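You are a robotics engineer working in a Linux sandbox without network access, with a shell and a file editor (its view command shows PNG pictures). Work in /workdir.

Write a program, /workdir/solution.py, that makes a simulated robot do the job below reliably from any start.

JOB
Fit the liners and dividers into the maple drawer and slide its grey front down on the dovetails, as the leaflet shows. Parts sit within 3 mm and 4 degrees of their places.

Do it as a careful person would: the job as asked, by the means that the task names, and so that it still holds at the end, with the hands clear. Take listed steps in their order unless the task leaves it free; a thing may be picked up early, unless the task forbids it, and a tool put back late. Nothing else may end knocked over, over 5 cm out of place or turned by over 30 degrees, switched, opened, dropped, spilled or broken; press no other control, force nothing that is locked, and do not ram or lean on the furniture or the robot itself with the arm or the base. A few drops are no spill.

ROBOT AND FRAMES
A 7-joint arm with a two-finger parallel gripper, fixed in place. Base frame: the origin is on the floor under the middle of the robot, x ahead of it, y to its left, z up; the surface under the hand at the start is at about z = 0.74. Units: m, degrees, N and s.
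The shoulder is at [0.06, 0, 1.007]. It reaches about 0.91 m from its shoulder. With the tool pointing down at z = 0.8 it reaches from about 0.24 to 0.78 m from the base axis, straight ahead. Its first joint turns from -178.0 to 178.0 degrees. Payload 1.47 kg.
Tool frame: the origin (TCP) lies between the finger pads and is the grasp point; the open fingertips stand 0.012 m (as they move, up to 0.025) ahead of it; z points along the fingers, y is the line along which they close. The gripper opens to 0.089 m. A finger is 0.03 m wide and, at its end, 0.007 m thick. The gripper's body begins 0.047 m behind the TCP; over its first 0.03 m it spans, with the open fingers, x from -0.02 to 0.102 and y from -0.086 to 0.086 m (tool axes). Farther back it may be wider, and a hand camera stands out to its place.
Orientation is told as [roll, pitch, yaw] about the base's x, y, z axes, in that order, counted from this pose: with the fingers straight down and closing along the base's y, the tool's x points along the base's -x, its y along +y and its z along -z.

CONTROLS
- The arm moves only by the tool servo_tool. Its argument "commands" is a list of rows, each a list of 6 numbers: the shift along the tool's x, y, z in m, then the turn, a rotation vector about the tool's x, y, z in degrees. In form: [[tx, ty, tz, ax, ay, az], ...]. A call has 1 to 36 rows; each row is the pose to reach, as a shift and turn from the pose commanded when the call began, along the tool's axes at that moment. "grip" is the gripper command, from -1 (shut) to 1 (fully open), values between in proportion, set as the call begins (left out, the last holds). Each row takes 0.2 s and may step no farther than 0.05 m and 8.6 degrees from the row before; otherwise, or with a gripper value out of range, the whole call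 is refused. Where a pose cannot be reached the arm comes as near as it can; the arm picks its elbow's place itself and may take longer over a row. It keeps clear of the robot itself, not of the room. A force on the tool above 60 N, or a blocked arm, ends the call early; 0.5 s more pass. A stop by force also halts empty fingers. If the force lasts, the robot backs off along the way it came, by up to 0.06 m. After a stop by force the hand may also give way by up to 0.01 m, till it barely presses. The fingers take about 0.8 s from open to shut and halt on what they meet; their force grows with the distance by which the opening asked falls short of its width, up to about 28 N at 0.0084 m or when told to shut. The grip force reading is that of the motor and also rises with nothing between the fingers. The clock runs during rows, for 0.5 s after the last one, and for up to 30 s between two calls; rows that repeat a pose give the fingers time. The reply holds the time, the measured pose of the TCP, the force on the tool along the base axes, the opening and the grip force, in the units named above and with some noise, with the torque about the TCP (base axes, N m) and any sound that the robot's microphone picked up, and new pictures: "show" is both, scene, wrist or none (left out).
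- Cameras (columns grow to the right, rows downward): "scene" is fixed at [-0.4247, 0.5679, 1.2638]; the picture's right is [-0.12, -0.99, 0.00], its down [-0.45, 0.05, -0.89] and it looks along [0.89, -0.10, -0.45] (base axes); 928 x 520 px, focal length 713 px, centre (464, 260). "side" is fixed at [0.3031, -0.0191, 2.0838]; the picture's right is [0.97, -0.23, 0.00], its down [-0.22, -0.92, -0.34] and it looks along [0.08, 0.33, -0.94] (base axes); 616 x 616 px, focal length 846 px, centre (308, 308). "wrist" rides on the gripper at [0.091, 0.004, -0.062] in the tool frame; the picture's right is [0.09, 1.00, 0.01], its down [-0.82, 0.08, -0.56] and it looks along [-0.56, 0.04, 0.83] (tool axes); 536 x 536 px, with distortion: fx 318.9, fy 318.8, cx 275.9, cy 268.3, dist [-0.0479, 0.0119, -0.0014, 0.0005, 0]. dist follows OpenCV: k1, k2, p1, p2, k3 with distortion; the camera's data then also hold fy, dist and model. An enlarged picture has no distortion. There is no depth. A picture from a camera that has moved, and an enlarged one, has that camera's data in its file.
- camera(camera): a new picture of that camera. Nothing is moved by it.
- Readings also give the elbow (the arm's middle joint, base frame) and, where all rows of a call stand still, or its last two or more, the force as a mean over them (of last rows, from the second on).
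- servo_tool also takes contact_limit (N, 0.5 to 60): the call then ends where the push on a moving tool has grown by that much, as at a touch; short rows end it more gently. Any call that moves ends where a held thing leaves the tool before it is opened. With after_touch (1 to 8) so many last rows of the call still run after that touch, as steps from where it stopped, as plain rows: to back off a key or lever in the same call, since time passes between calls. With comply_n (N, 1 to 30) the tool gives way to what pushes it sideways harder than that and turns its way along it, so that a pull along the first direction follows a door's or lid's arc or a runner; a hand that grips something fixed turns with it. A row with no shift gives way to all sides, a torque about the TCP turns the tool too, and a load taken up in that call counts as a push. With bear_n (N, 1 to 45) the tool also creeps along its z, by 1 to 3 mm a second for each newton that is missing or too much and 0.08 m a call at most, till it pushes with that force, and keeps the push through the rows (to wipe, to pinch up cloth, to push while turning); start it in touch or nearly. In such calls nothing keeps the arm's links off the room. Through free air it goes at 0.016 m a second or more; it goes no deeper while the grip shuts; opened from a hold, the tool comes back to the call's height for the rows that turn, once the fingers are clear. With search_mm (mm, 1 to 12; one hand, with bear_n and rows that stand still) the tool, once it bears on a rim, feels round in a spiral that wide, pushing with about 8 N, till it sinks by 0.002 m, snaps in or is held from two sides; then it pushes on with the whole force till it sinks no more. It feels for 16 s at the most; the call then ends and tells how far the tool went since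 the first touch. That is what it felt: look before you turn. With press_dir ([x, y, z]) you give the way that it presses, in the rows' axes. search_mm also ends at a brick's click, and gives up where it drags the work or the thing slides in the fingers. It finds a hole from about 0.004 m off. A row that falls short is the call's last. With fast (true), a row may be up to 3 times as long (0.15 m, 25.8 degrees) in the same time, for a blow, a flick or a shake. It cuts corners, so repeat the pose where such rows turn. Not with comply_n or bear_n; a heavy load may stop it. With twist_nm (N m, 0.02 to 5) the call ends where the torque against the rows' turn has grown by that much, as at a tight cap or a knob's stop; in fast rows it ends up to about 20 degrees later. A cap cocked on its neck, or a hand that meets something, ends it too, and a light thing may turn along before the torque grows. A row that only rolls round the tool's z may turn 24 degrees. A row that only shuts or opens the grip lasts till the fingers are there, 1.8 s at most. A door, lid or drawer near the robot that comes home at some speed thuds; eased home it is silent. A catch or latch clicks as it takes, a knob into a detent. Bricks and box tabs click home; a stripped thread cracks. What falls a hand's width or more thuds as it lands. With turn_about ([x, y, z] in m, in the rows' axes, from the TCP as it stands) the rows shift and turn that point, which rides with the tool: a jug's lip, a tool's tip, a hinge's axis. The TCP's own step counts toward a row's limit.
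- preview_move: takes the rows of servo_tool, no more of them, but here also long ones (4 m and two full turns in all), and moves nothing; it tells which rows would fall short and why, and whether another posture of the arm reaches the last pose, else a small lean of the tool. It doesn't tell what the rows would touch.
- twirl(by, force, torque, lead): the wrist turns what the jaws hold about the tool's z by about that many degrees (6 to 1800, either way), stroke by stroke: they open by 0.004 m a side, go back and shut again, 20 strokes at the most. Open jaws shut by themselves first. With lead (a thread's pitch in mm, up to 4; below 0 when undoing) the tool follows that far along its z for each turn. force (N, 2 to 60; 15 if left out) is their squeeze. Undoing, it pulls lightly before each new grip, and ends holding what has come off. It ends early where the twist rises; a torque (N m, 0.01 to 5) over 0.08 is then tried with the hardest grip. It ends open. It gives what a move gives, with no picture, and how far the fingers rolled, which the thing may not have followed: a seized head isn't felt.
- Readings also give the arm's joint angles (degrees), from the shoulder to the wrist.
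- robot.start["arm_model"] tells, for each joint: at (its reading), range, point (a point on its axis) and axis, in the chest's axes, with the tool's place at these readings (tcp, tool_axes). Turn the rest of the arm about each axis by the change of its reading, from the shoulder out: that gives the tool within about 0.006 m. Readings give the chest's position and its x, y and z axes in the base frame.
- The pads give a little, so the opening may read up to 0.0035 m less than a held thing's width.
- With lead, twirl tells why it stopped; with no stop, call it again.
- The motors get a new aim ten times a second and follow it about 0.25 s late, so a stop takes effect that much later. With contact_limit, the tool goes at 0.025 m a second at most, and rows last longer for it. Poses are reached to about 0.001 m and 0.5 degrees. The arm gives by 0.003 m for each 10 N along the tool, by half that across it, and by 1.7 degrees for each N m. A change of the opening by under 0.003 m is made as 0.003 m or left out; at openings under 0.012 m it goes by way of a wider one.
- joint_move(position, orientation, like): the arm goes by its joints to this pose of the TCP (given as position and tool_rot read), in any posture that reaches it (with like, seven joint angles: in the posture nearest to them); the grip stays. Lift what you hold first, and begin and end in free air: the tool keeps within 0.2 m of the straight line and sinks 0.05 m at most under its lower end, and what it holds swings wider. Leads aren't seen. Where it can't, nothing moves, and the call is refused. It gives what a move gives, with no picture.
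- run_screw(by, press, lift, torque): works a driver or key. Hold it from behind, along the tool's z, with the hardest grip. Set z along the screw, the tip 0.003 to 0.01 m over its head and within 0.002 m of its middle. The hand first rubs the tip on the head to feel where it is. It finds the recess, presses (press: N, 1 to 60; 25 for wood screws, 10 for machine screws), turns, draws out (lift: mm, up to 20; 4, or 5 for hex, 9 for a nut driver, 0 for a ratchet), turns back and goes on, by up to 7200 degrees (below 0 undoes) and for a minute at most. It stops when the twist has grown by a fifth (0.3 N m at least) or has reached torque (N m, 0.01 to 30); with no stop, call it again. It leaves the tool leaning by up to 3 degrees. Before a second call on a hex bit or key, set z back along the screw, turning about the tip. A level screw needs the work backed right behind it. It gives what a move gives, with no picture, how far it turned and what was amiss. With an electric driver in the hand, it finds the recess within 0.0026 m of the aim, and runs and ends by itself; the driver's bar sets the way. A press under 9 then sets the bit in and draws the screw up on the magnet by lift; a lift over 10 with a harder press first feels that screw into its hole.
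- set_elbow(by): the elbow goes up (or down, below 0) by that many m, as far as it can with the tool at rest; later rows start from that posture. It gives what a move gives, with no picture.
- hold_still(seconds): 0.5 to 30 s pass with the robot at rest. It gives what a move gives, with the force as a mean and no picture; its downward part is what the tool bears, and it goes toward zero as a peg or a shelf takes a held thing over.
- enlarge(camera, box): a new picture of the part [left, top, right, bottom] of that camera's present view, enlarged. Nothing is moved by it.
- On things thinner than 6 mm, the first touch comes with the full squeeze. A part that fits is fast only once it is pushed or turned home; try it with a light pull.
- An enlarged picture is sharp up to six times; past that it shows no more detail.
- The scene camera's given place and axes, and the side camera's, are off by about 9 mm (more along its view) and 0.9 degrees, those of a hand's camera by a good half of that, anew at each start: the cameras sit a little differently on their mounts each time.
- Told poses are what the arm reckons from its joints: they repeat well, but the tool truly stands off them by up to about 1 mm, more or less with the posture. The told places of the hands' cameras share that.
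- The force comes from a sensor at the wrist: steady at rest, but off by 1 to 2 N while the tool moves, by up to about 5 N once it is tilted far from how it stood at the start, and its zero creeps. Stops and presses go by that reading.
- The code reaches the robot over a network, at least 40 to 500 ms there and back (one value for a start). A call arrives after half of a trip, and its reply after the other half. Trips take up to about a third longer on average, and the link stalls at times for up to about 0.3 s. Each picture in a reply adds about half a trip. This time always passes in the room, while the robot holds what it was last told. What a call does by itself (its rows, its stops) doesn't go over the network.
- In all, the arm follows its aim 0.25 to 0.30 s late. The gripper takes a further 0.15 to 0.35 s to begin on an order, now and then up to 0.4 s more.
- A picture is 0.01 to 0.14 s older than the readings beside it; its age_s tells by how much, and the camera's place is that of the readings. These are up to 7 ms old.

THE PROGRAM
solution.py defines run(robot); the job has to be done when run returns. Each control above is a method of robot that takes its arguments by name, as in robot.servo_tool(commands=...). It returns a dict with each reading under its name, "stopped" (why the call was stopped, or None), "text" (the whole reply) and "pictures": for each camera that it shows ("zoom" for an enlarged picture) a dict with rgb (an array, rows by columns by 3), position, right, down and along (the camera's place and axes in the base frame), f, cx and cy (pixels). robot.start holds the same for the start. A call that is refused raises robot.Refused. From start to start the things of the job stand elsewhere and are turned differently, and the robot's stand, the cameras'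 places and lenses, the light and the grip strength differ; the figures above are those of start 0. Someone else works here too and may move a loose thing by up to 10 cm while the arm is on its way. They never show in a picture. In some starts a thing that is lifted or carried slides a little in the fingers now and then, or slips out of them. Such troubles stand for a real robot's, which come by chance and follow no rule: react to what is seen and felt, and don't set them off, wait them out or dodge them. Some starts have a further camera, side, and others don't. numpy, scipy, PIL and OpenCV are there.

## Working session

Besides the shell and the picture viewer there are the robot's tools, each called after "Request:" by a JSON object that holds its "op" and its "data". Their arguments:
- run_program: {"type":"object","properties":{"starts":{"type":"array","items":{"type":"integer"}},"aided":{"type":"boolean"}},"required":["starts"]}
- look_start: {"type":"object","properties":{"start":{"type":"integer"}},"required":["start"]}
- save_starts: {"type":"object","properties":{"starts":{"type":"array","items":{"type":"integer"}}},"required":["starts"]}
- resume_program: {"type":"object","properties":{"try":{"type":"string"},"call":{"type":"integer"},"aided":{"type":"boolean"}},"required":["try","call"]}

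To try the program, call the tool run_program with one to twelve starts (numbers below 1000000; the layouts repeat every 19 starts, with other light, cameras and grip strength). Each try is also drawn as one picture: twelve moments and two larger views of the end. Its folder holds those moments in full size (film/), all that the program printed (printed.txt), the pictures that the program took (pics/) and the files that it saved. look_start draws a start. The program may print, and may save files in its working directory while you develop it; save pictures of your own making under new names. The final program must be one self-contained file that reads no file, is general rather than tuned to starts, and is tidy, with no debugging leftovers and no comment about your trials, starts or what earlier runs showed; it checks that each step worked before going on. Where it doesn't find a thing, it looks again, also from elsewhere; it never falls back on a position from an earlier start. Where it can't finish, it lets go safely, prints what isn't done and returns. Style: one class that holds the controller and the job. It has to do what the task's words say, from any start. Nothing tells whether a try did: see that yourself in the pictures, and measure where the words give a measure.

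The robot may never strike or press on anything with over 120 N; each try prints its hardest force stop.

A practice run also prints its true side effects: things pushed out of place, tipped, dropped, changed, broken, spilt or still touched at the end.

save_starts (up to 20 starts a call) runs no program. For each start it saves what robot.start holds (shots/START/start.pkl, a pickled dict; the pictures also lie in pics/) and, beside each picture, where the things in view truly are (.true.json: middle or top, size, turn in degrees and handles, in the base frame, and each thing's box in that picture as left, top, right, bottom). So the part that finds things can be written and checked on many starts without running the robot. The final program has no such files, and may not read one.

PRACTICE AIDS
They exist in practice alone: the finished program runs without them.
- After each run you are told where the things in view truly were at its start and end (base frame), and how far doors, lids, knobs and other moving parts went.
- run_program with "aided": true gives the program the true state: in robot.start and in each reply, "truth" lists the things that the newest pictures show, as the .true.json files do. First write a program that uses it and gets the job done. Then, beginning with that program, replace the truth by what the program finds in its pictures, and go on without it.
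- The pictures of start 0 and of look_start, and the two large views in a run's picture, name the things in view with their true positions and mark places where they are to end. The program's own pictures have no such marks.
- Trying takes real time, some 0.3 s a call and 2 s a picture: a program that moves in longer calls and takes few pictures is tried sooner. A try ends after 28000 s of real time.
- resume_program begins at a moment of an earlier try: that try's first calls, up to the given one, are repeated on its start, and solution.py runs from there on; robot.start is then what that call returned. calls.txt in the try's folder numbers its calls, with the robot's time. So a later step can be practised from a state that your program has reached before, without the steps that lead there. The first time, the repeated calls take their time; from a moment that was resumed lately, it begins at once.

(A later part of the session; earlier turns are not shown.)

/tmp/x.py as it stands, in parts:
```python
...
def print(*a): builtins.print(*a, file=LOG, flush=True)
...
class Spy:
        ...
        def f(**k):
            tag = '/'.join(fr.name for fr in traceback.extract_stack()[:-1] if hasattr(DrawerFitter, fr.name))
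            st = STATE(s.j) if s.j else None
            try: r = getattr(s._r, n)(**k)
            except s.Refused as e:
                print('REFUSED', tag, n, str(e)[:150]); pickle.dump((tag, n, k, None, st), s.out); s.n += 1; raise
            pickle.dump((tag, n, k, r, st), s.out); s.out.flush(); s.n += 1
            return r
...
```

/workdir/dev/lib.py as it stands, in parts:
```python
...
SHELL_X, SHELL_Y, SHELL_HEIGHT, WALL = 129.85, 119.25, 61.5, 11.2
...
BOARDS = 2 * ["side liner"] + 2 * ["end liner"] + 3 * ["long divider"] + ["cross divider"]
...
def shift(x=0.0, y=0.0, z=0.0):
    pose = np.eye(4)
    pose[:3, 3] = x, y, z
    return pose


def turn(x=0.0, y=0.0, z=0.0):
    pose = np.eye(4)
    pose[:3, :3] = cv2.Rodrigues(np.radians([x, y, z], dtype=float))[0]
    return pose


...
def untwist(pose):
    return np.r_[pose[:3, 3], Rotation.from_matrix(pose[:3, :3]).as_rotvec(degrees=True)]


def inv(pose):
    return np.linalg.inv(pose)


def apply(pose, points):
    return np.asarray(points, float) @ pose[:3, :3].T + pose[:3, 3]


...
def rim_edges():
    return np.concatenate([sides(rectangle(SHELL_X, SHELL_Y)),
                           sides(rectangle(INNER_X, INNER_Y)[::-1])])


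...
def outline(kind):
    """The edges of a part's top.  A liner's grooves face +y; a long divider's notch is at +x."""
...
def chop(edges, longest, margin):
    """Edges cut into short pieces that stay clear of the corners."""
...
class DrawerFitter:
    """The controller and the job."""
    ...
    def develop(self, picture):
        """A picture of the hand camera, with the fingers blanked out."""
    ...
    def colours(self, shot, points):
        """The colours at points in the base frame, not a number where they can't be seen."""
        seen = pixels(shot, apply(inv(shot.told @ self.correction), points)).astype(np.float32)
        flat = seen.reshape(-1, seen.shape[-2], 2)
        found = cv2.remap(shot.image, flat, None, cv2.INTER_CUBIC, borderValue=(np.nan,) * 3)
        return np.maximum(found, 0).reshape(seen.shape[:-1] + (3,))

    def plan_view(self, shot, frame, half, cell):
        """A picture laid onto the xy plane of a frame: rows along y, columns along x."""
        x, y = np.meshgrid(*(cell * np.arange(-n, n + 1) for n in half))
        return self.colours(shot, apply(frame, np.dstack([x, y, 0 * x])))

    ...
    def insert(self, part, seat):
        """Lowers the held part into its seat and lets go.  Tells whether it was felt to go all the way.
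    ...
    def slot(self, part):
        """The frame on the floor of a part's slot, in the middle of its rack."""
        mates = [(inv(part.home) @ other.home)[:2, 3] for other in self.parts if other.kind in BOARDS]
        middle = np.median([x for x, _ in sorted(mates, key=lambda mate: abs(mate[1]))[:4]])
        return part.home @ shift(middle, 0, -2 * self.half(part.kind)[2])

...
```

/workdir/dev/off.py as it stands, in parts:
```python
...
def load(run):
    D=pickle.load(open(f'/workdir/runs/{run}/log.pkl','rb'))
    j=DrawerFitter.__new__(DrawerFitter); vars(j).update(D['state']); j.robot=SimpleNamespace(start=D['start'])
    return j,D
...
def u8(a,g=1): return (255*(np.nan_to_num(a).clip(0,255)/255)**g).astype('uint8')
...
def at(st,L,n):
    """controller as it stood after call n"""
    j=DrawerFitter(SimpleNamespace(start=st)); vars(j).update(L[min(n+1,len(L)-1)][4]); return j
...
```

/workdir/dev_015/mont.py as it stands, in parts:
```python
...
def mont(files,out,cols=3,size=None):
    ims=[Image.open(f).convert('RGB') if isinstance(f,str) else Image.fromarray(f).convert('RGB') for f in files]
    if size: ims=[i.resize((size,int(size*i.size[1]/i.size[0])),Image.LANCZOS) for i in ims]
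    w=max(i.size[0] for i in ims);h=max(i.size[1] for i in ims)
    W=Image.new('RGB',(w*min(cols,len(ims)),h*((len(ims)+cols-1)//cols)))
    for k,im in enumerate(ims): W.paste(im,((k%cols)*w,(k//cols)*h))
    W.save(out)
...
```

```bash
cd /workdir && cat >> dev/off.py <<'EOF'
def state(name):
    s0,s=pickle.load(open(f'/workdir/states/{name}.pkl','rb')); j=DrawerFitter(SimpleNamespace(start=s0)); vars(j).update(s); j.robot.n=0
    for p in j.parts:
        if not hasattr(p,'home'): p.home=p.pose; p.astray=False
    if getattr(j,'leaflet',None) is None: j.leaflet=pickle.load(open('/workdir/dev/leaflets.pkl','rb')).get(name.replace('start',''))
    return j
STATES=sorted((f.split('/')[-1][:-4] for f in glob.glob('/workdir/states/*.pkl')),key=lambda n:int(n.split('start')[1])%19)
EOF
cat > /tmp/c5.py <<'EOF'
import sys; sys.path.insert(0,'/workdir/dev')
from off import *
for n in STATES:
    j=state(n)
    def gap(edges):
        pts=apply(j.shell,chop(edges,2,0)[:,0]*j.scale)
        return min((np.abs(apply(inv(j.slot(p)),pts)[:,:2])-np.array([96,19.5])*j.scale).max(1).min() for p in j.parts if p.kind in BOARDS), (None if j.leaflet is None else round(-apply(inv(j.leaflet),pts)[:,0].max()))
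    ys=sorted((inv(j.bench)@p.pose)[1,3] for p in j.parts if p.kind in BOARDS); xs=[(inv(j.bench)@j.slot(p))[0,3] for p in j.parts]
    print(n,int(n.split('start')[1])%19,'s %.3f'%j.scale,'turn %.0f'%untwist(inv(j.bench)@j.shell)[5],'front gap %.1f %s'%gap(outline('front')+[0,-SHELL_Y-9.6,0]),'shell gap %.1f %s'%gap(rim_edges()),np.round([ys[3],ys[4],xs[0]]))
EOF
python3 /tmp/c5.py
```

```text
015_start19 0 s 1.027 turn -81 front gap 15.6 297 shell gap 0.2 54 [-191.  171.   -8.]
016_start0 0 s 1.026 turn -81 front gap 15.5 299 shell gap 0.1 56 [-191.  171.   -6.]
014_start19 0 s 1.025 turn -81 front gap 16.3 298 shell gap 0.5 55 [-191.  171.   -8.]
016_start1 1 s 0.962 turn -98 front gap 7.4 281 shell gap 22.6 52 [-191.  182.  -19.]
015_start20 1 s 0.963 turn -98 front gap 8.1 282 shell gap 23.1 52 [-191.  182.  -19.]
016_start2 2 s 0.978 turn 5 front gap 31.1 66 shell gap 28.5 84 [-194.  176.   15.]
015_start21 2 s 0.979 turn 5 front gap 30.2 66 shell gap 28.7 84 [-193.  176.   15.]
014_start22 3 s 0.996 turn 84 front gap 10.8 73 shell gap 7.0 93 [-204.  163.   18.]
016_start3 3 s 0.998 turn 83 front gap 10.3 76 shell gap 6.4 96 [-204.  162.   20.]
015_start22 3 s 0.998 turn 84 front gap 10.4 76 shell gap 6.8 96 [-204.  162.   15.]
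016_start4 4 s 0.995 turn -85 front gap 30.9 308 shell gap 19.6 70 [-189.  178.   -5.]
015_start23 4 s 0.996 turn -85 front gap 30.2 306 shell gap 19.3 68 [-189.  178.   -4.]
016_start5 5 s 0.965 turn -92 front gap 60.2 297 shell gap 33.6 69 [-181.  191.   17.]
015_start24 5 s 0.967 turn -92 front gap 58.6 299 shell gap 32.5 71 [-180.  191.   15.]
014_start25 6 s 1.007 turn -175 front gap 27.6 31 shell gap 16.1 25 [-166.  200.   -8.]
015_start25 6 s 1.007 turn -175 front gap 27.7 31 shell gap 16.1 25 [-166.  200.   -8.]
014_start26 7 s 0.993 turn -102 front gap 3.4 245 shell gap 4.6 19 [-174.  193.  -30.]
015_start26 7 s 0.992 turn -102 front gap 3.6 246 shell gap 4.4 19 [-174.  193.  -32.]
015_start27 8 s 0.984 turn 12 front gap 19.1 8 shell gap 7.2 28 [-201.  168.  -22.]
014_start27 8 s 0.983 turn 12 front gap 19.3 8 shell gap 7.6 29 [-201.  168.  -22.]
014_start8 8 s 0.985 turn 12 front gap 19.1 11 shell gap 6.1 31 [-201.  167.  -20.]
014_start9 9 s 1.028 turn 87 front gap 6.9 17 shell gap 11.4 39 [-192.  170.    1.]
014_start28 9 s 1.026 turn 87 front gap 8.4 18 shell gap 11.8 40 [-193.  170.    4.]
015_start28 9 s 1.024 turn 87 front gap 7.8 19 shell gap 12.6 40 [-193.  170.    3.]
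015_start29 10 s 1.006 turn 84 front gap 6.2 83 shell gap 7.7 103 [-205.  161.   47.]
014_start30 11 s 0.962 turn -84 front gap 41.9 279 shell gap 2.8 52 [-214.  159.   10.]
015_start30 11 s 0.962 turn -84 front gap 41.9 279 shell gap 2.8 52 [-214.  159.   10.]
016_start12 12 s 1.035 turn -92 front gap 39.1 302 shell gap 13.8 57 [-172.  189.   -6.]
016_start13 13 s 1.004 turn -174 front gap -9.3 52 shell gap 11.1 60 [-202.  164.   26.]
016_start14 14 s 0.969 turn -88 front gap 28.7 278 shell gap 26.4 49 [-175.  197.  -15.]
016_start15 15 s 1.024 turn -179 front gap 42.2 12 shell gap 13.2 30 [-157.  206.  -18.]
016_start16 16 s 1.031 turn -176 front gap 32.8 41 shell gap 5.1 41 [-155.  206.   -2.]
014_start35 16 s 1.031 turn -176 front gap 32.8 41 shell gap 7.3 41 [-157.  206.   -1.]
016_start17 17 s 0.985 turn 168 front gap 9.5 18 shell gap 21.1 38 [-182.  188.  -18.]
014_start36 17 s 0.984 turn 168 front gap 9.8 18 shell gap 21.4 38 [-182.  188.  -18.]
014_start37 18 s 1.000 turn -177 front gap 29.5 69 shell gap 26.8 73 [-172.  195.    2.]
```

```bash
cd /workdir/runs && grep -h "^  part" 01[3-6]_*/log.txt | awk '{print $NF, $2}' | sort -n | head -12 | tr '\n' ';'; echo; grep -h "^shell" 01[3-6]_*/log.txt | awk '{printf "%.2f ", $2}' ; echo; grep -h "^dovetails" 01[3-6]_*/log.txt | tr -d '[]' | awk '{d=$2-$3; if(d<0)d=-d; printf "%.2f ", d}'; echo;  grep -h "^cal" 01[3-6]_*/log.txt | awk '{printf "%d/%.2f ", $(NF-1), $NF}'; echo; grep -h "^fronts" 016_*/log.txt | head -4; grep -h "^handle" 016_*/log.txt | head -8; grep -h "locate" 01[3-6]_*/log.txt
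```

```text
0.9 front;0.91 front;0.94 short;0.94 short;0.95 long;0.96 front;0.96 short;0.96 short;0.97 cross;0.97 long;0.97 long;0.97 long;
0.50 0.41 0.50 0.60 0.50 0.46 0.54 0.47 0.50 0.49 0.59 0.54 0.55 0.50 0.47 0.54 0.57 0.54 0.50 0.47 0.52 0.45 0.48 0.51 0.55 0.51 0.41 0.50 0.60 0.50 0.46 0.54 0.56 0.54 0.48 0.49 0.61 0.53 0.51 0.48 0.59 0.49 0.46 0.49 0.43 0.46 0.56 0.45 
0.13 0.44 0.19 0.39 0.37 0.39 0.41 0.49 0.29 0.53 0.36 0.40 0.15 0.16 0.39 0.27 0.54 0.40 0.17 0.53 0.54 0.42 0.33 0.27 0.10 0.13 0.44 0.13 0.36 0.38 0.35 0.31 0.55 0.40 0.59 0.16 0.30 0.07 0.45 0.50 0.35 0.63 0.33 0.27 0.47 0.19 0.32 0.31 
700/0.11 0/196.00 0/304.00 0/384.00 0/459.00 0/539.00 0/600.00 0/661.00 0/726.00 0/806.00 0/872.00 0/945.00 0/1028.00 0/1100.00 714/0.09 0/200.00 0/299.00 0/454.00 0/567.00 0/667.00 0/733.00 0/844.00 0/932.00 0/1014.00 0/1085.00 0/937.60 687/0.13 0/208.00 0/356.80 660/0.12 0/196.00 0/337.00 0/419.00 0/496.00 0/580.00 0/669.00 0/744.00 0/1064.00 0/1149.00 0/1215.00 0/1276.00 0/1351.00 0/1414.00 695/0.10 0/205.00 0/326.00 0/406.00 0/487.00 0/575.00 0/662.00 0/589.30 604/0.13 0/197.00 0/290.00 0/375.00 0/451.00 0/539.00 0/603.00 0/674.00 0/752.00 0/846.90 673/0.14 0/202.00 0/304.00 0/446.00 0/527.00 0/609.00 0/693.00 0/768.00 0/857.00 0/940.00 0/1063.00 0/1143.00 0/1259.00 0/1573.00 677/0.15 0/201.00 0/293.00 0/376.00 0/455.00 0/550.00 0/616.00 0/679.00 0/750.00 0/827.00 0/898.00 0/962.00 0/1028.00 0/1091.00 633/0.10 0/212.00 0/305.00 0/395.00 0/477.00 0/560.00 0/628.00 0/696.00 0/769.00 0/858.00 0/944.00 0/1013.00 0/1081.00 0/1152.00 637/0.09 0/215.00 0/310.00 0/396.00 0/478.00 0/562.00 0/626.00 0/718.50 682/0.09 0/195.00 0/286.00 0/368.00 0/447.00 0/528.00 0/590.00 0/649.00 0/714.00 0/804.00 0/878.00 0/949.00 0/1016.00 0/1088.00 645/0.11 0/215.00 0/311.00 0/397.00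 0/479.00 0/558.00 0/630.00 0/707.00 0/781.00 0/874.00 0/944.00 0/1079.00 0/1210.00 0/1271.00 634/0.11 0/197.00 0/277.00 0/354.00 0/433.00 0/512.00 0/568.00 687/0.14 0/206.00 0/301.00 0/394.00 0/471.00 606/0.14 0/198.00 0/455.00 0/530.00 0/602.00 0/680.00 0/743.00 0/815.00 0/876.00 0/970.00 683/0.12 0/197.00 0/154.30 640/0.09 0/201.00 0/354.00 0/806.00 0/879.00 0/961.00 0/1024.00 670/0.12 0/210.00 0/300.00 0/399.00 0/470.00 0/554.00 0/628.00 0/739.00 667/0.12 0/204.00 0/282.00 0/511.00 0/595.00 0/662.00 0/729.00 650/0.14 0/205.00 0/298.00 0/374.00 0/448.00 657/0.10 0/195.00 0/274.00 0/353.00 0/426.00 0/502.00 615/0.13 0/208.00 0/581.30 656/0.13 0/193.00 0/290.00 0/375.00 0/454.00 0/540.00 0/606.00 0/677.00 0/741.00 0/830.00 0/895.00 673/0.11 0/200.00 0/319.00 0/412.00 0/500.00 0/585.00 0/649.00 0/717.00 0/787.00 0/929.00 0/1003.00 635/0.11 0/239.00 0/329.00 0/404.00 0/484.00 0/559.00 0/621.00 0/686.00 0/764.00 0/843.00 0/902.00 0/968.00 0/1024.00 0/1083.00 698/0.10 0/223.00 0/319.00 0/397.00 0/465.00 0/541.00 0/597.00 0/655.00 0/710.00 0/785.00 0/841.00 0/914.00 0/978.00 0/1044.00 713/0.10 0/233.00 0/323.00 0/414.00 0/491.00 0/580.00 0/653.00 0/757.00 0/825.00 0/949.00 0/1019.00 0/1084.00 0/1163.00 0/1267.00 684/0.12 0/239.00 0/329.00 0/415.00 0/499.00 0/593.00 0/662.00 0/729.00 0/804.00 0/1128.00 0/1197.00 0/1287.00 0/1356.00 0/1431.00 661/0.10 0/238.00 0/329.00 0/407.00 0/479.00 0/559.00 0/624.00 0/684.00 0/750.00 0/833.00 0/891.00 0/955.00 0/1016.00 0/1075.00 694/0.08 0/240.00 0/327.00 0/419.00 0/492.00 0/575.00 0/652.00 0/720.00 0/786.00 0/891.00 0/957.00 0/1012.00 0/1076.00 0/1140.00 606/0.15 0/227.00 0/315.00 0/397.00 0/491.00 0/577.00 0/828.00 0/889.00 0/946.00 0/1165.00 0/1223.00 0/1277.00 0/1336.00 0/1393.00 687/0.10 0/227.00 0/315.00 0/406.00 0/479.00 0/557.00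 0/626.00 0/693.00 0/754.00 0/833.00 0/895.00 0/958.00 0/1023.00 0/1091.00 639/0.10 0/233.00 0/322.00 0/401.00 0/468.00 0/551.00 0/621.00 0/686.00 0/753.00 0/864.00 0/926.00 0/987.00 0/1043.00 0/1121.00 670/0.12 0/224.00 0/317.00 0/408.00 0/485.00 0/564.00 0/640.00 0/724.00 0/815.00 0/904.00 0/964.00 0/1036.00 0/1099.00 0/1165.00 678/0.16 0/230.00 0/326.00 0/400.00 0/473.00 0/549.00 0/611.00 0/679.00 0/746.00 0/826.00 0/885.00 0/947.00 0/1007.00 0/1081.00 668/0.12 0/227.00 0/313.00 0/400.00 0/470.00 0/584.00 0/660.00 0/726.00 0/792.00 0/894.00 0/979.00 0/1040.00 0/1107.00 0/1180.00 643/0.09 715/0.10 705/0.11 677/0.12 657/0.09 655/0.08 681/0.10 645/0.16 680/0.08 676/0.12 696/0.10 676/0.12 
fronts [0.73 0.46 0.26 0.3 ] table [1.78 1.79 1.78 1.75 1.71 1.68 1.63 1.61 1.03 1.26 0.84 0.94]
fronts [0.68 0.41 0.24 0.23] table [1.74 1.78 1.77 1.74 1.7  1.71 1.71 1.63 1.33 0.72 0.93 0.73]
fronts [0.71 0.46 0.3  0.35] table [1.76 1.74 1.72 1.76 1.73 1.7  1.7  1.41 1.62 0.84 0.96 0.82]
fronts [0.62 0.39 0.3  0.28] table [1.73 1.74 1.66 1.69 1.7  1.65 1.64 1.34 1.63 0.93 0.75 0.87]
handle [-0.43 -0.41 -0.23 -0.29 -0.15 -0.15 -0.05 -0.05]
handle [1.01 1.02 1.08 1.13]
handle [-0.55 -0.61 -0.4  -0.37 -0.23 -0.25  0.02 -0.05]
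handle [1.43 1.43 1.36 1.43]
handle [-0.01 -0.06 -0.49 -0.59 -0.51 -0.5  -0.22 -0.25]
handle [1.34 1.31 1.11 1.15]
handle [-0.06 -0.   -0.06 -0.    0.03  0.05 -0.58 -0.53]
handle [0.99 0.94 1.14 1.27]
 locate [ 0.23 -0.04 -0.09  0.04] 0.75 0.75 1.0
 locate [ 0.22  0.04 -0.19  0.04] 0.63 0.63 0.99
 locate [ 0.15  0.05 -0.71 -0.01] 0.72 0.72 1.0
 locate [ 0.17  0.01  0.05 -0.  ] 0.68 0.68 0.99
 locate [-0.06 -0.13 -0.37 -0.02] 0.68 0.68 0.99
 locate [-0.    0.    0.01  0.02] 0.67 0.67 0.99
 locate [ 0.02 -0.22  0.15  0.02] 0.58 0.58 0.99
 locate [-0.17 -0.41 -0.48 -0.01] 0.73 0.73 1.0
 locate [ 0.23  0.07 -0.43  0.19] 0.69 0.69 0.92
 locate [ 0.22 -0.02  0.22 -0.06] 0.61 0.61 0.88
 locate [ 0.31 -0.15  0.01 -0.06] 0.54 0.54 0.9
 locate [ 0.46 -0.12 -0.01 -0.14] 0.68 0.68 0.92
 locate [-0.22 -0.04 -0.33  0.04] 0.59 0.59 1.0
 locate [ 0.44 -0.01  0.12  0.  ] 0.64 0.64 0.98
 locate [-0.07 -0.    0.51  0.06] 0.71 0.71 1.0
 locate [-0.21 -0.02 -1.4   0.02] 0.67 0.67 1.0
 locate [ 0.38  0.14 -2.05  0.03] 0.64 0.64 0.95
 locate [ 0.18 -0.24 -0.86  0.04] 0.61 0.61 0.95
 locate [-0.27 -0.14 -0.23 -0.01] 0.61 0.61 0.97
 locate [ 2.46 -0.88  0.13 -0.  ] 0.49 0.62 0.97
 locate [-0.25 -0.16 -0.04 -0.01] 0.56 0.57 0.97
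 locate [ 0.3  -0.44 -0.79 -0.02] 0.67 0.67 0.98
 locate [-0.64  0.46 -1.44  0.19] 0.71 0.71 0.98
 locate [ 1.03 -0.16 -1.93 -0.16] 0.54 0.54 0.95
 locate [19.27 -4.74  0.12 -2.98] -0.04 0.48 0.52
    self.locate(part)
  File "solution.py", line 824, in locate
 locate [ 0.05  0.18 -0.    0.03] 0.72 0.72 1.0
 locate [-0.04 -0.08 -0.14  0.01] 0.74 0.74 1.0
 locate [-0.23 -0.15 -0.5   0.01] 0.64 0.64 1.0
 locate [-0.22 -0.02 -0.49  0.  ] 0.73 0.73 1.0
 locate [ 0.12 -0.01 -0.51  0.03] 0.71 0.71 1.0
 locate [-0.02  0.26  0.22 -0.05] 0.61 0.61 0.97
 locate [ 0.78  0.57 -0.01  0.  ] 0.59 0.59 0.99
 locate [ 0.    0.25 -0.17 -0.03] 0.65 0.65 0.98
 locate [ 0.15 -0.1   0.2  -0.02] 0.66 0.66 0.98
 locate [ 0.09 -0.04  0.77 -0.  ] 0.65 0.65 0.99
 locate [-0.7  -0.01  0.39 -0.22] 0.61 0.61 0.95
 locate [-0.46  0.52  0.09 -0.08] 0.71 0.71 0.95
 locate [-0.71 -0.03  0.24 -0.19] 0.64 0.64 0.9
 locate [-0.67 -0.3   0.36  0.08] 0.74 0.74 0.98
 locate [ 0.64 -0.15 -0.72  0.03] 0.56 0.56 0.99
 locate [ 0.09  0.11  0.63 -0.03] 0.76 0.76 0.99
 locate [ 1.12  0.28 -1.2  -0.51] 0.7 0.77 1.0
 locate [ 0.36  0.31 -0.78 -0.  ] 0.68 0.68 1.0
 locate [ 0.14  0.16  0.14 -0.  ] 0.74 0.74 1.0
 locate [ 0.17  0.35  0.04 -0.02] 0.73 0.73 1.0
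 locate [-0.56  0.09 -0.27  0.  ] 0.56 0.57 0.96
 locate [-3.49 -0.72 -0.32 -0.  ] 0.37 0.59 0.97
 locate [-0.2   0.17 -1.26 -0.04] 0.64 0.64 0.99
 locate [-0.23 -0.25  0.23 -0.04] 0.66 0.66 0.99
 locate [ 0.4  -0.28  1.48 -0.  ] 0.69 0.69 0.96
 locate [-0.15 -0.04  0.14  0.03] 0.68 0.68 0.99
 locate [-0.35  0.04  0.19  0.01] 0.68 0.68 1.0
 locate [ 0.03  0.13 -0.19  0.02] 0.67 0.67 0.99
 locate [-0.07  0.09  0.24 -0.01] 0.64 0.64 0.97
 locate [-0.06  0.12  0.13 -0.01] 0.59 0.59 0.97
 locate [ 0.76 -0.06  1.17 -0.04] 0.65 0.65 0.94
 locate [ 0.79  0.28 -0.35 -0.04] 0.75 0.75 1.0
 locate [0.38 0.22 0.83 0.06] 0.64 0.64 1.0
 locate [-0.21  0.54 -1.12 -0.1 ] 0.7 0.7 1.0
 locate [ 0.01 -0.11 -1.25  0.04] 0.73 0.73 1.0
 locate [ 0.72  0.27 -0.05 -0.04] 0.64 0.64 0.99
 locate [ 0.83  0.08 -0.2   0.  ] 0.6 0.61 0.98
 locate [-0.12  0.26 -0.94 -0.05] 0.65 0.65 0.98
 locate [-0.66  0.25 -1.46 -0.07] 0.67 0.67 0.97
 locate [ 1.89 -0.27 -4.04  0.26] 0.56 0.58 0.9
 locate [ 0.81 -0.08 -1.8   0.1 ] 0.63 0.63 1.0
 locate [ 0.63 -0.85 -1.81 -0.2 ] 0.57 0.57 0.95
 locate [-0.13 -1.05 -0.97 -0.11] 0.67 0.67 1.0
 locate [-0.12  0.03 -0.55 -0.01] 0.57 0.57 0.98
 locate [ 0.21 -0.23 -0.65  0.02] 0.63 0.63 0.99
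 locate [ 0.09 -0.12 -0.27  0.01] 0.66 0.66 0.99
 locate [ 0.19 -0.36 -0.83 -0.  ] 0.67 0.67 1.0
 locate [ 0.06 -0.28 -0.13 -0.01] 0.71 0.71 0.99
 locate [-0.22  0.19 -0.51 -0.01] 0.56 0.57 0.99
 locate [ 0.08  0.03 -0.22 -0.02] 0.61 0.61 0.97
 locate [-0.14 -0.07 -0.35 -0.02] 0.59 0.59 0.99
 locate [0.32 0.16 0.18 0.02] 0.67 0.67 0.99
 locate [ 0.02  0.19  0.07 -0.05] 0.71 0.71 0.98
 locate [0.11 0.17 0.35 0.03] 0.61 0.61 0.98
 locate [ 0.27  0.13  0.82 -0.07] 0.57 0.57 0.98
 locate [ 0.38 -0.    0.61 -0.04] 0.63 0.63 1.0
 locate [ 0.63 -0.21 -0.63 -0.  ] 0.51 0.51 0.99
 locate [-0.1   0.06  0.09  0.02] 0.77 0.77 1.0
 locate [ 0.43  0.16 -0.56  0.03] 0.72 0.72 1.0
 locate [-0.12 -0.03 -1.08  0.01] 0.7 0.7 0.99
 locate [-0.07  0.15 -0.6   0.02] 0.71 0.71 1.0
 locate [-0.47 -0.14  0.11 -0.03] 0.62 0.62 1.0
 locate [ 0.04  0.2   1.16 -0.05] 0.66 0.66 0.99
 locate [-0.17  0.1   0.48 -0.01] 0.67 0.67 0.99
 locate [-0.08  0.04  0.74  0.04] 0.72 0.72 0.99
 locate [0.4  0.37 0.13 0.02] 0.76 0.76 0.95
 locate [ 0.47  0.05 -0.11  0.07] 0.64 0.64 0.95
 locate [-0.07 -0.06  0.4   0.04] 0.62 0.62 0.92
 locate [ 0.24 -0.46  1.08 -0.26] 0.63 0.63 0.85
 locate [ 0.32 -0.07 -0.18  0.02] 0.61 0.61 1.0
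 locate [ 0.14  0.12 -0.36 -0.01] 0.72 0.72 1.0
 locate [-0.15 -0.21 -0.16  0.01] 0.7 0.7 1.0
 locate [ 0.13 -0.09 -0.14 -0.01] 0.77 0.77 1.0
 locate [ 0.18  0.13 -0.43 -0.01] 0.75 0.75 1.0
 locate [ 0.18  0.08 -0.41  0.03] 0.54 0.54 0.98
 locate [ 0.08 -0.09  0.08 -0.01] 0.63 0.63 0.98
 locate [18.99 -0.45  0.21 -0.13] 0.28 0.62 0.99
 locate [ 0.25  0.06 -1.11  0.02] 0.71 0.71 1.0
 locate [ 0.07 -0.11  0.25 -0.  ] 0.75 0.75 1.0
 locate [ 0.02  0.15 -0.08 -0.01] 0.75 0.75 1.0
 locate [0.12 0.27 0.08 0.03] 0.72 0.72 1.0
 locate [ 0.21 -0.09  0.37 -0.02] 0.66 0.66 1.0
 locate [ 0.11  0.09  0.55 -0.05] 0.68 0.68 0.99
 locate [ 0.13 -0.1   0.3  -0.01] 0.61 0.63 1.0
 locate [ 0.06  0.11  0.61 -0.01] 0.73 0.73 1.0
 locate [ 0.25  0.02 -0.98 -0.  ] 0.77 0.77 0.98
 locate [-0.32 -0.04 -0.03 -0.01] 0.69 0.69 0.92
 locate [ 0.12  0.02 -0.55 -0.06] 0.62 0.62 0.95
 locate [-0.06 -0.19 -0.7   0.08] 0.65 0.65 0.98
 locate [-0.14  0.27 -0.05  0.03] 0.64 0.64 1.0
 locate [0.5  0.14 0.03 0.05] 0.68 0.68 1.0
 locate [-0.13 -0.36 -0.61  0.06] 0.68 0.68 0.99
 locate [-0.12 -0.03 -0.62  0.01] 0.73 0.73 0.99
 locate [-0.02 -0.1  -0.2   0.01] 0.69 0.69 0.97
 locate [-0.7   0.07 -0.38 -0.02] 0.71 0.71 0.98
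 locate [-0.34 -0.3   0.13  0.03] 0.68 0.68 0.99
 locate [-0.3  -0.2  -0.44  0.01] 0.61 0.61 0.98
 locate [-0.57 -0.12 -1.05  0.01] 0.68 0.68 0.99
 locate [ 0.48  0.6  -1.62  0.2 ] 0.71 0.71 0.95
 locate [ 0.7   0.18 -1.4  -0.21] 0.65 0.65 0.95
 locate [ 0.6  -0.4   0.09  0.04] 0.62 0.62 0.9
 locate [ 0.03 -1.02 -0.13 -0.15] 0.65 0.65 0.95
 locate [ 1.01  0.15 -0.83  0.01] 0.54 0.54 1.0
 locate [0.46 0.07 0.   0.19] 0.65 1.0
 locate [-2.22  1.48  0.    0.05] 0.66 1.0
 locate [-16.81  -1.88   0.    -1.36] 0.14 0.41
 locate [ 0.56 -0.37  0.    0.08] 0.75 1.0
 locate [0.13 0.03 0.   0.11] 0.75 1.0
 locate [-0.14  0.64  0.   -0.2 ] 0.66 0.99
 locate [ 0.88 -0.14  0.   -0.02] 0.67 0.99
 locate [1.02 0.33 0.   0.12] 0.68 1.0
 locate [ 0.91  0.19  0.   -0.01] 0.68 1.0
 locate [-0.04 -0.36  0.   -0.27] 0.65 0.99
 locate [-0.25 -0.12  0.    0.27] 0.67 0.98
 locate [ 2.91 -0.41  0.    0.22] 0.66 0.99
 locate [-0.48 -0.04  0.   -0.13] 0.64 1.0
 locate [-0.15 -0.05  0.   -0.  ] 0.65 0.99
 locate [ 0.11 -0.01  0.   -0.03] 0.65 0.99
 locate [-0.13 -0.02  0.    0.05] 0.64 0.99
 locate [ 0.09 -0.01  0.   -0.03] 0.65 1.0
 locate [ 0.12 -0.02  0.   -0.  ] 0.65 1.0
 locate [-1.59 -0.5   0.   -0.68] 0.57 0.98
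 locate [ 1.86  0.96  0.   -0.04] 0.61 0.99
 locate [16.93  3.86  0.    0.42] 0.12 0.3
 locate [14.92  3.79  0.    0.61] 0.11 0.27
 locate [16.33  2.73  0.   -0.91] 0.11 0.27
 locate [15.47  3.29  0.    0.78] 0.11 0.23
 locate [16.06  3.59  0.    0.44] 0.11 0.26
 locate [21.72 -2.59  0.   -0.92] 0.08 0.21
 locate [ -1.1    0.26   0.   179.94] 0.63 1.0
 locate [0.33 0.83 0.   0.  ] 0.68 1.0
 locate [-0.67  1.18  0.   -0.11] 0.6 0.96
 locate [-25.57  -4.04   0.     2.61] 0.45 0.48
 locate [-0.81  1.22  0.    0.04] 0.57 0.88
 locate [-0.64  1.11  0.   -0.17] 0.52 1.0
 locate [29.26 -3.8   0.    0.07] 0.44 0.7
 locate [-26.44  -4.87   0.     3.78] 0.45 0.62
 locate [-25.74  -4.56   0.     2.08] 0.45 0.55
 locate [29.47 -4.38  0.   -2.42] 0.45 0.48
 locate [-25.6   -3.87   0.     0.17] 0.44 0.6
```

```bash
cd /workdir && grep "^dovetails" runs/01[3-6]_*/log.txt | tr -d '[]' | awk '{d=$2-$3; if(d<0)d=-d; if (d<0.2) print $0}'; cat > /tmp/c6.py <<'EOF'
import sys; sys.path.insert(0,'/workdir/dev')
from off import *
def head(run,n):
    f=open(f'/workdir/runs/{run}/log.pkl','rb'); st=pickle.load(f); return st,[pickle.load(f) for _ in range(n)]
ims=[]
for run in sys.argv[1:]:
    st,L=head(run,46); j=at(st,L,44)
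    S=[j.develop(r['pictures']['wrist']) for t,c,k,r,s in L if 'calibrate' in t and r and r.get('pictures')]
    for fr in (j.shell,j.shell@turn(z=180)):
        ims.append(np.hstack([u8(j.plan_view(s,fr@shift(x*j.scale,-122*j.scale,-1.5),(50,50),0.4)) for s in S for x in (-124,124)]))
w=min(i.shape[1] for i in ims); mont([np.vstack([i[:,:w] for i in ims])],'/tmp/a.png')
EOF
python3 /tmp/c6.py 016_start1 015_start19 014_start8 016_start12
```

```text
runs/013_start20/log.txt:dovetails 0.04 0.17
runs/013_start22/log.txt:dovetails 0.19 0.  
runs/014_start19/log.txt:dovetails 0.02 0.17
runs/014_start22/log.txt:dovetails  0.16 -0.  
runs/014_start30/log.txt:dovetails 0.04 0.21
runs/015_start19/log.txt:dovetails 0.05 0.15
runs/015_start20/log.txt:dovetails 0.03 0.16
runs/015_start22/log.txt:dovetails 0.15 0.02
runs/015_start30/log.txt:dovetails 0.05 0.21
runs/016_start1/log.txt:dovetails 0.05 0.12
runs/016_start3/log.txt:dovetails 0.22 0.03
```

View /tmp/a.png

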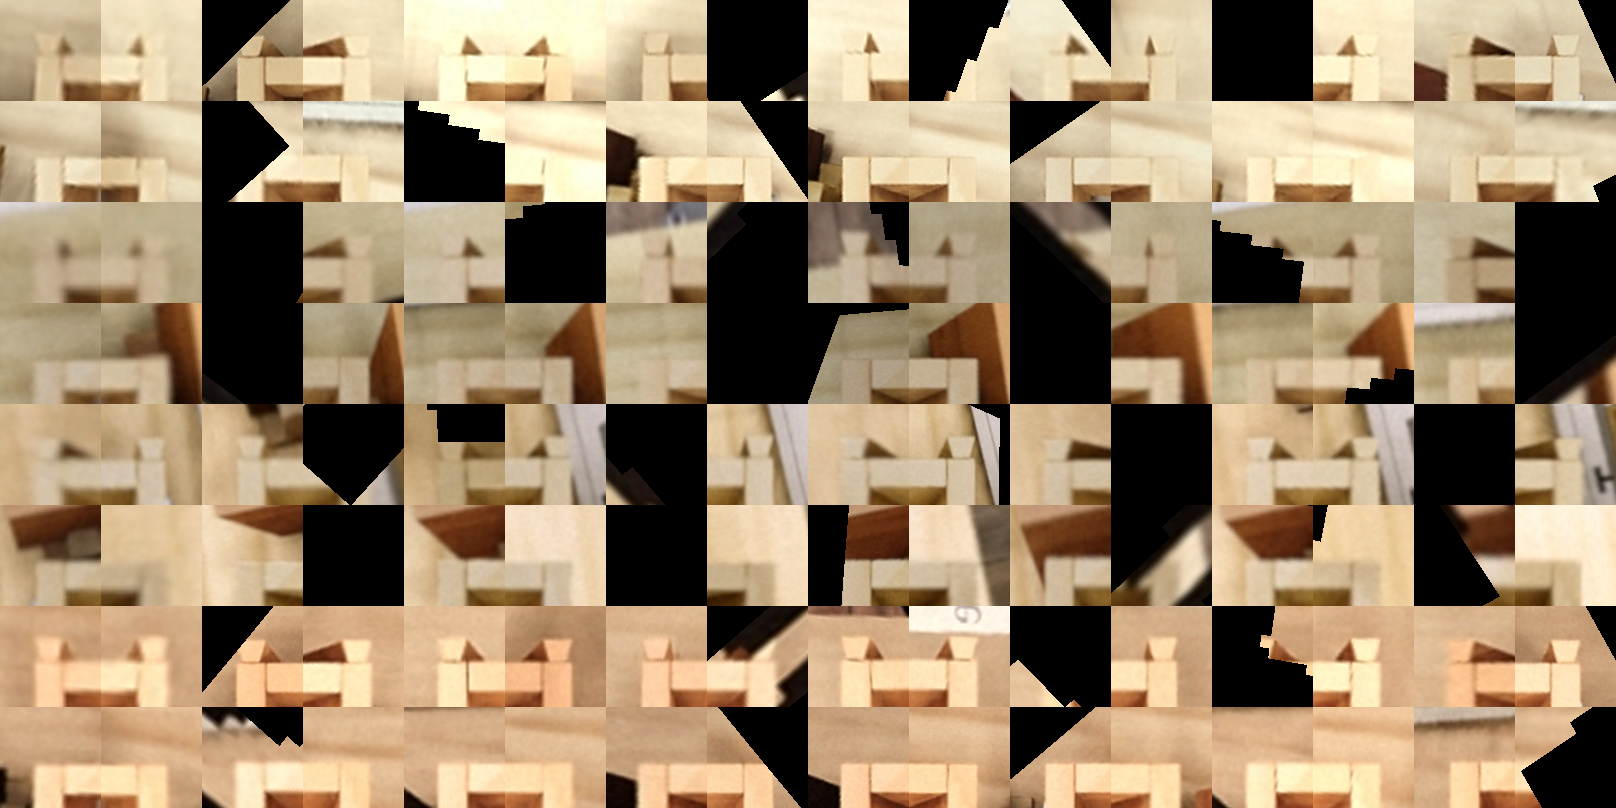

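```bash
cd /workdir && cat >> dev/off.py <<'EOF'
def head(run,n):
    f=open(f'/workdir/runs/{run}/log.pkl','rb'); st=pickle.load(f); return st,[pickle.load(f) for _ in range(n)]
EOF
cat > /tmp/c6.py <<'EOF'
import sys; sys.path.insert(0,'/workdir/dev')
from off import *
out=[]
for run in sorted(d.split('/')[-1] for d in glob.glob('/workdir/runs/01[3-6]_*')):
    st,L=head(run,46); j=self=at(st,L,44)
    shots=[j.develop(r['pictures']['wrist']) for t,c,k,r,s in L if 'calibrate' in t and r and r.get('pictures')]
    def shade(frame):
        points = [[[(side * (SHELL_X - WALL / 2 - inward), -SHELL_Y - out, -1.5) for out in (2, 3, 4)] for inward in (0, 6.3)] for side in (1, -1)]
        light = np.log([self.colours(shot, apply(frame, self.scale * np.array(points))).mean(axis=(2, 3)) + 20 for shot in shots])
        return np.nanmedian(light[..., 0] - light[..., 1])
    out.append([shade(j.shell),shade(j.shell@turn(z=180))])
out=np.array(out); print(np.sort(out[:,0])); print(np.sort(out[:,1]))
EOF
python3 /tmp/c6.py
```

```text
[0.46 0.52 0.53 0.54 0.57 0.58 0.6  0.61 0.65 0.66 0.66 0.67 0.67 0.69 0.69 0.71 0.72 0.73 0.74 0.75 0.75 0.76 0.76 0.77 0.77 0.77 0.77 0.77 0.8  0.8  0.8  0.8  0.81 0.81 0.81 0.81 0.81 0.82 0.84
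 0.84 0.85 0.86 0.87 0.88 0.9  0.91 0.91 0.95]
[-0.02 -0.01 -0.   -0.   -0.   -0.    0.    0.    0.    0.    0.    0.    0.    0.    0.    0.    0.    0.01  0.01  0.01  0.01  0.01  0.01  0.01  0.01  0.01  0.01  0.01  0.01  0.01  0.01  0.01  0.01
  0.02  0.02  0.02  0.02  0.02  0.02  0.03  0.03  0.03  0.03  0.04  0.04  0.05  0.05  0.05]
```

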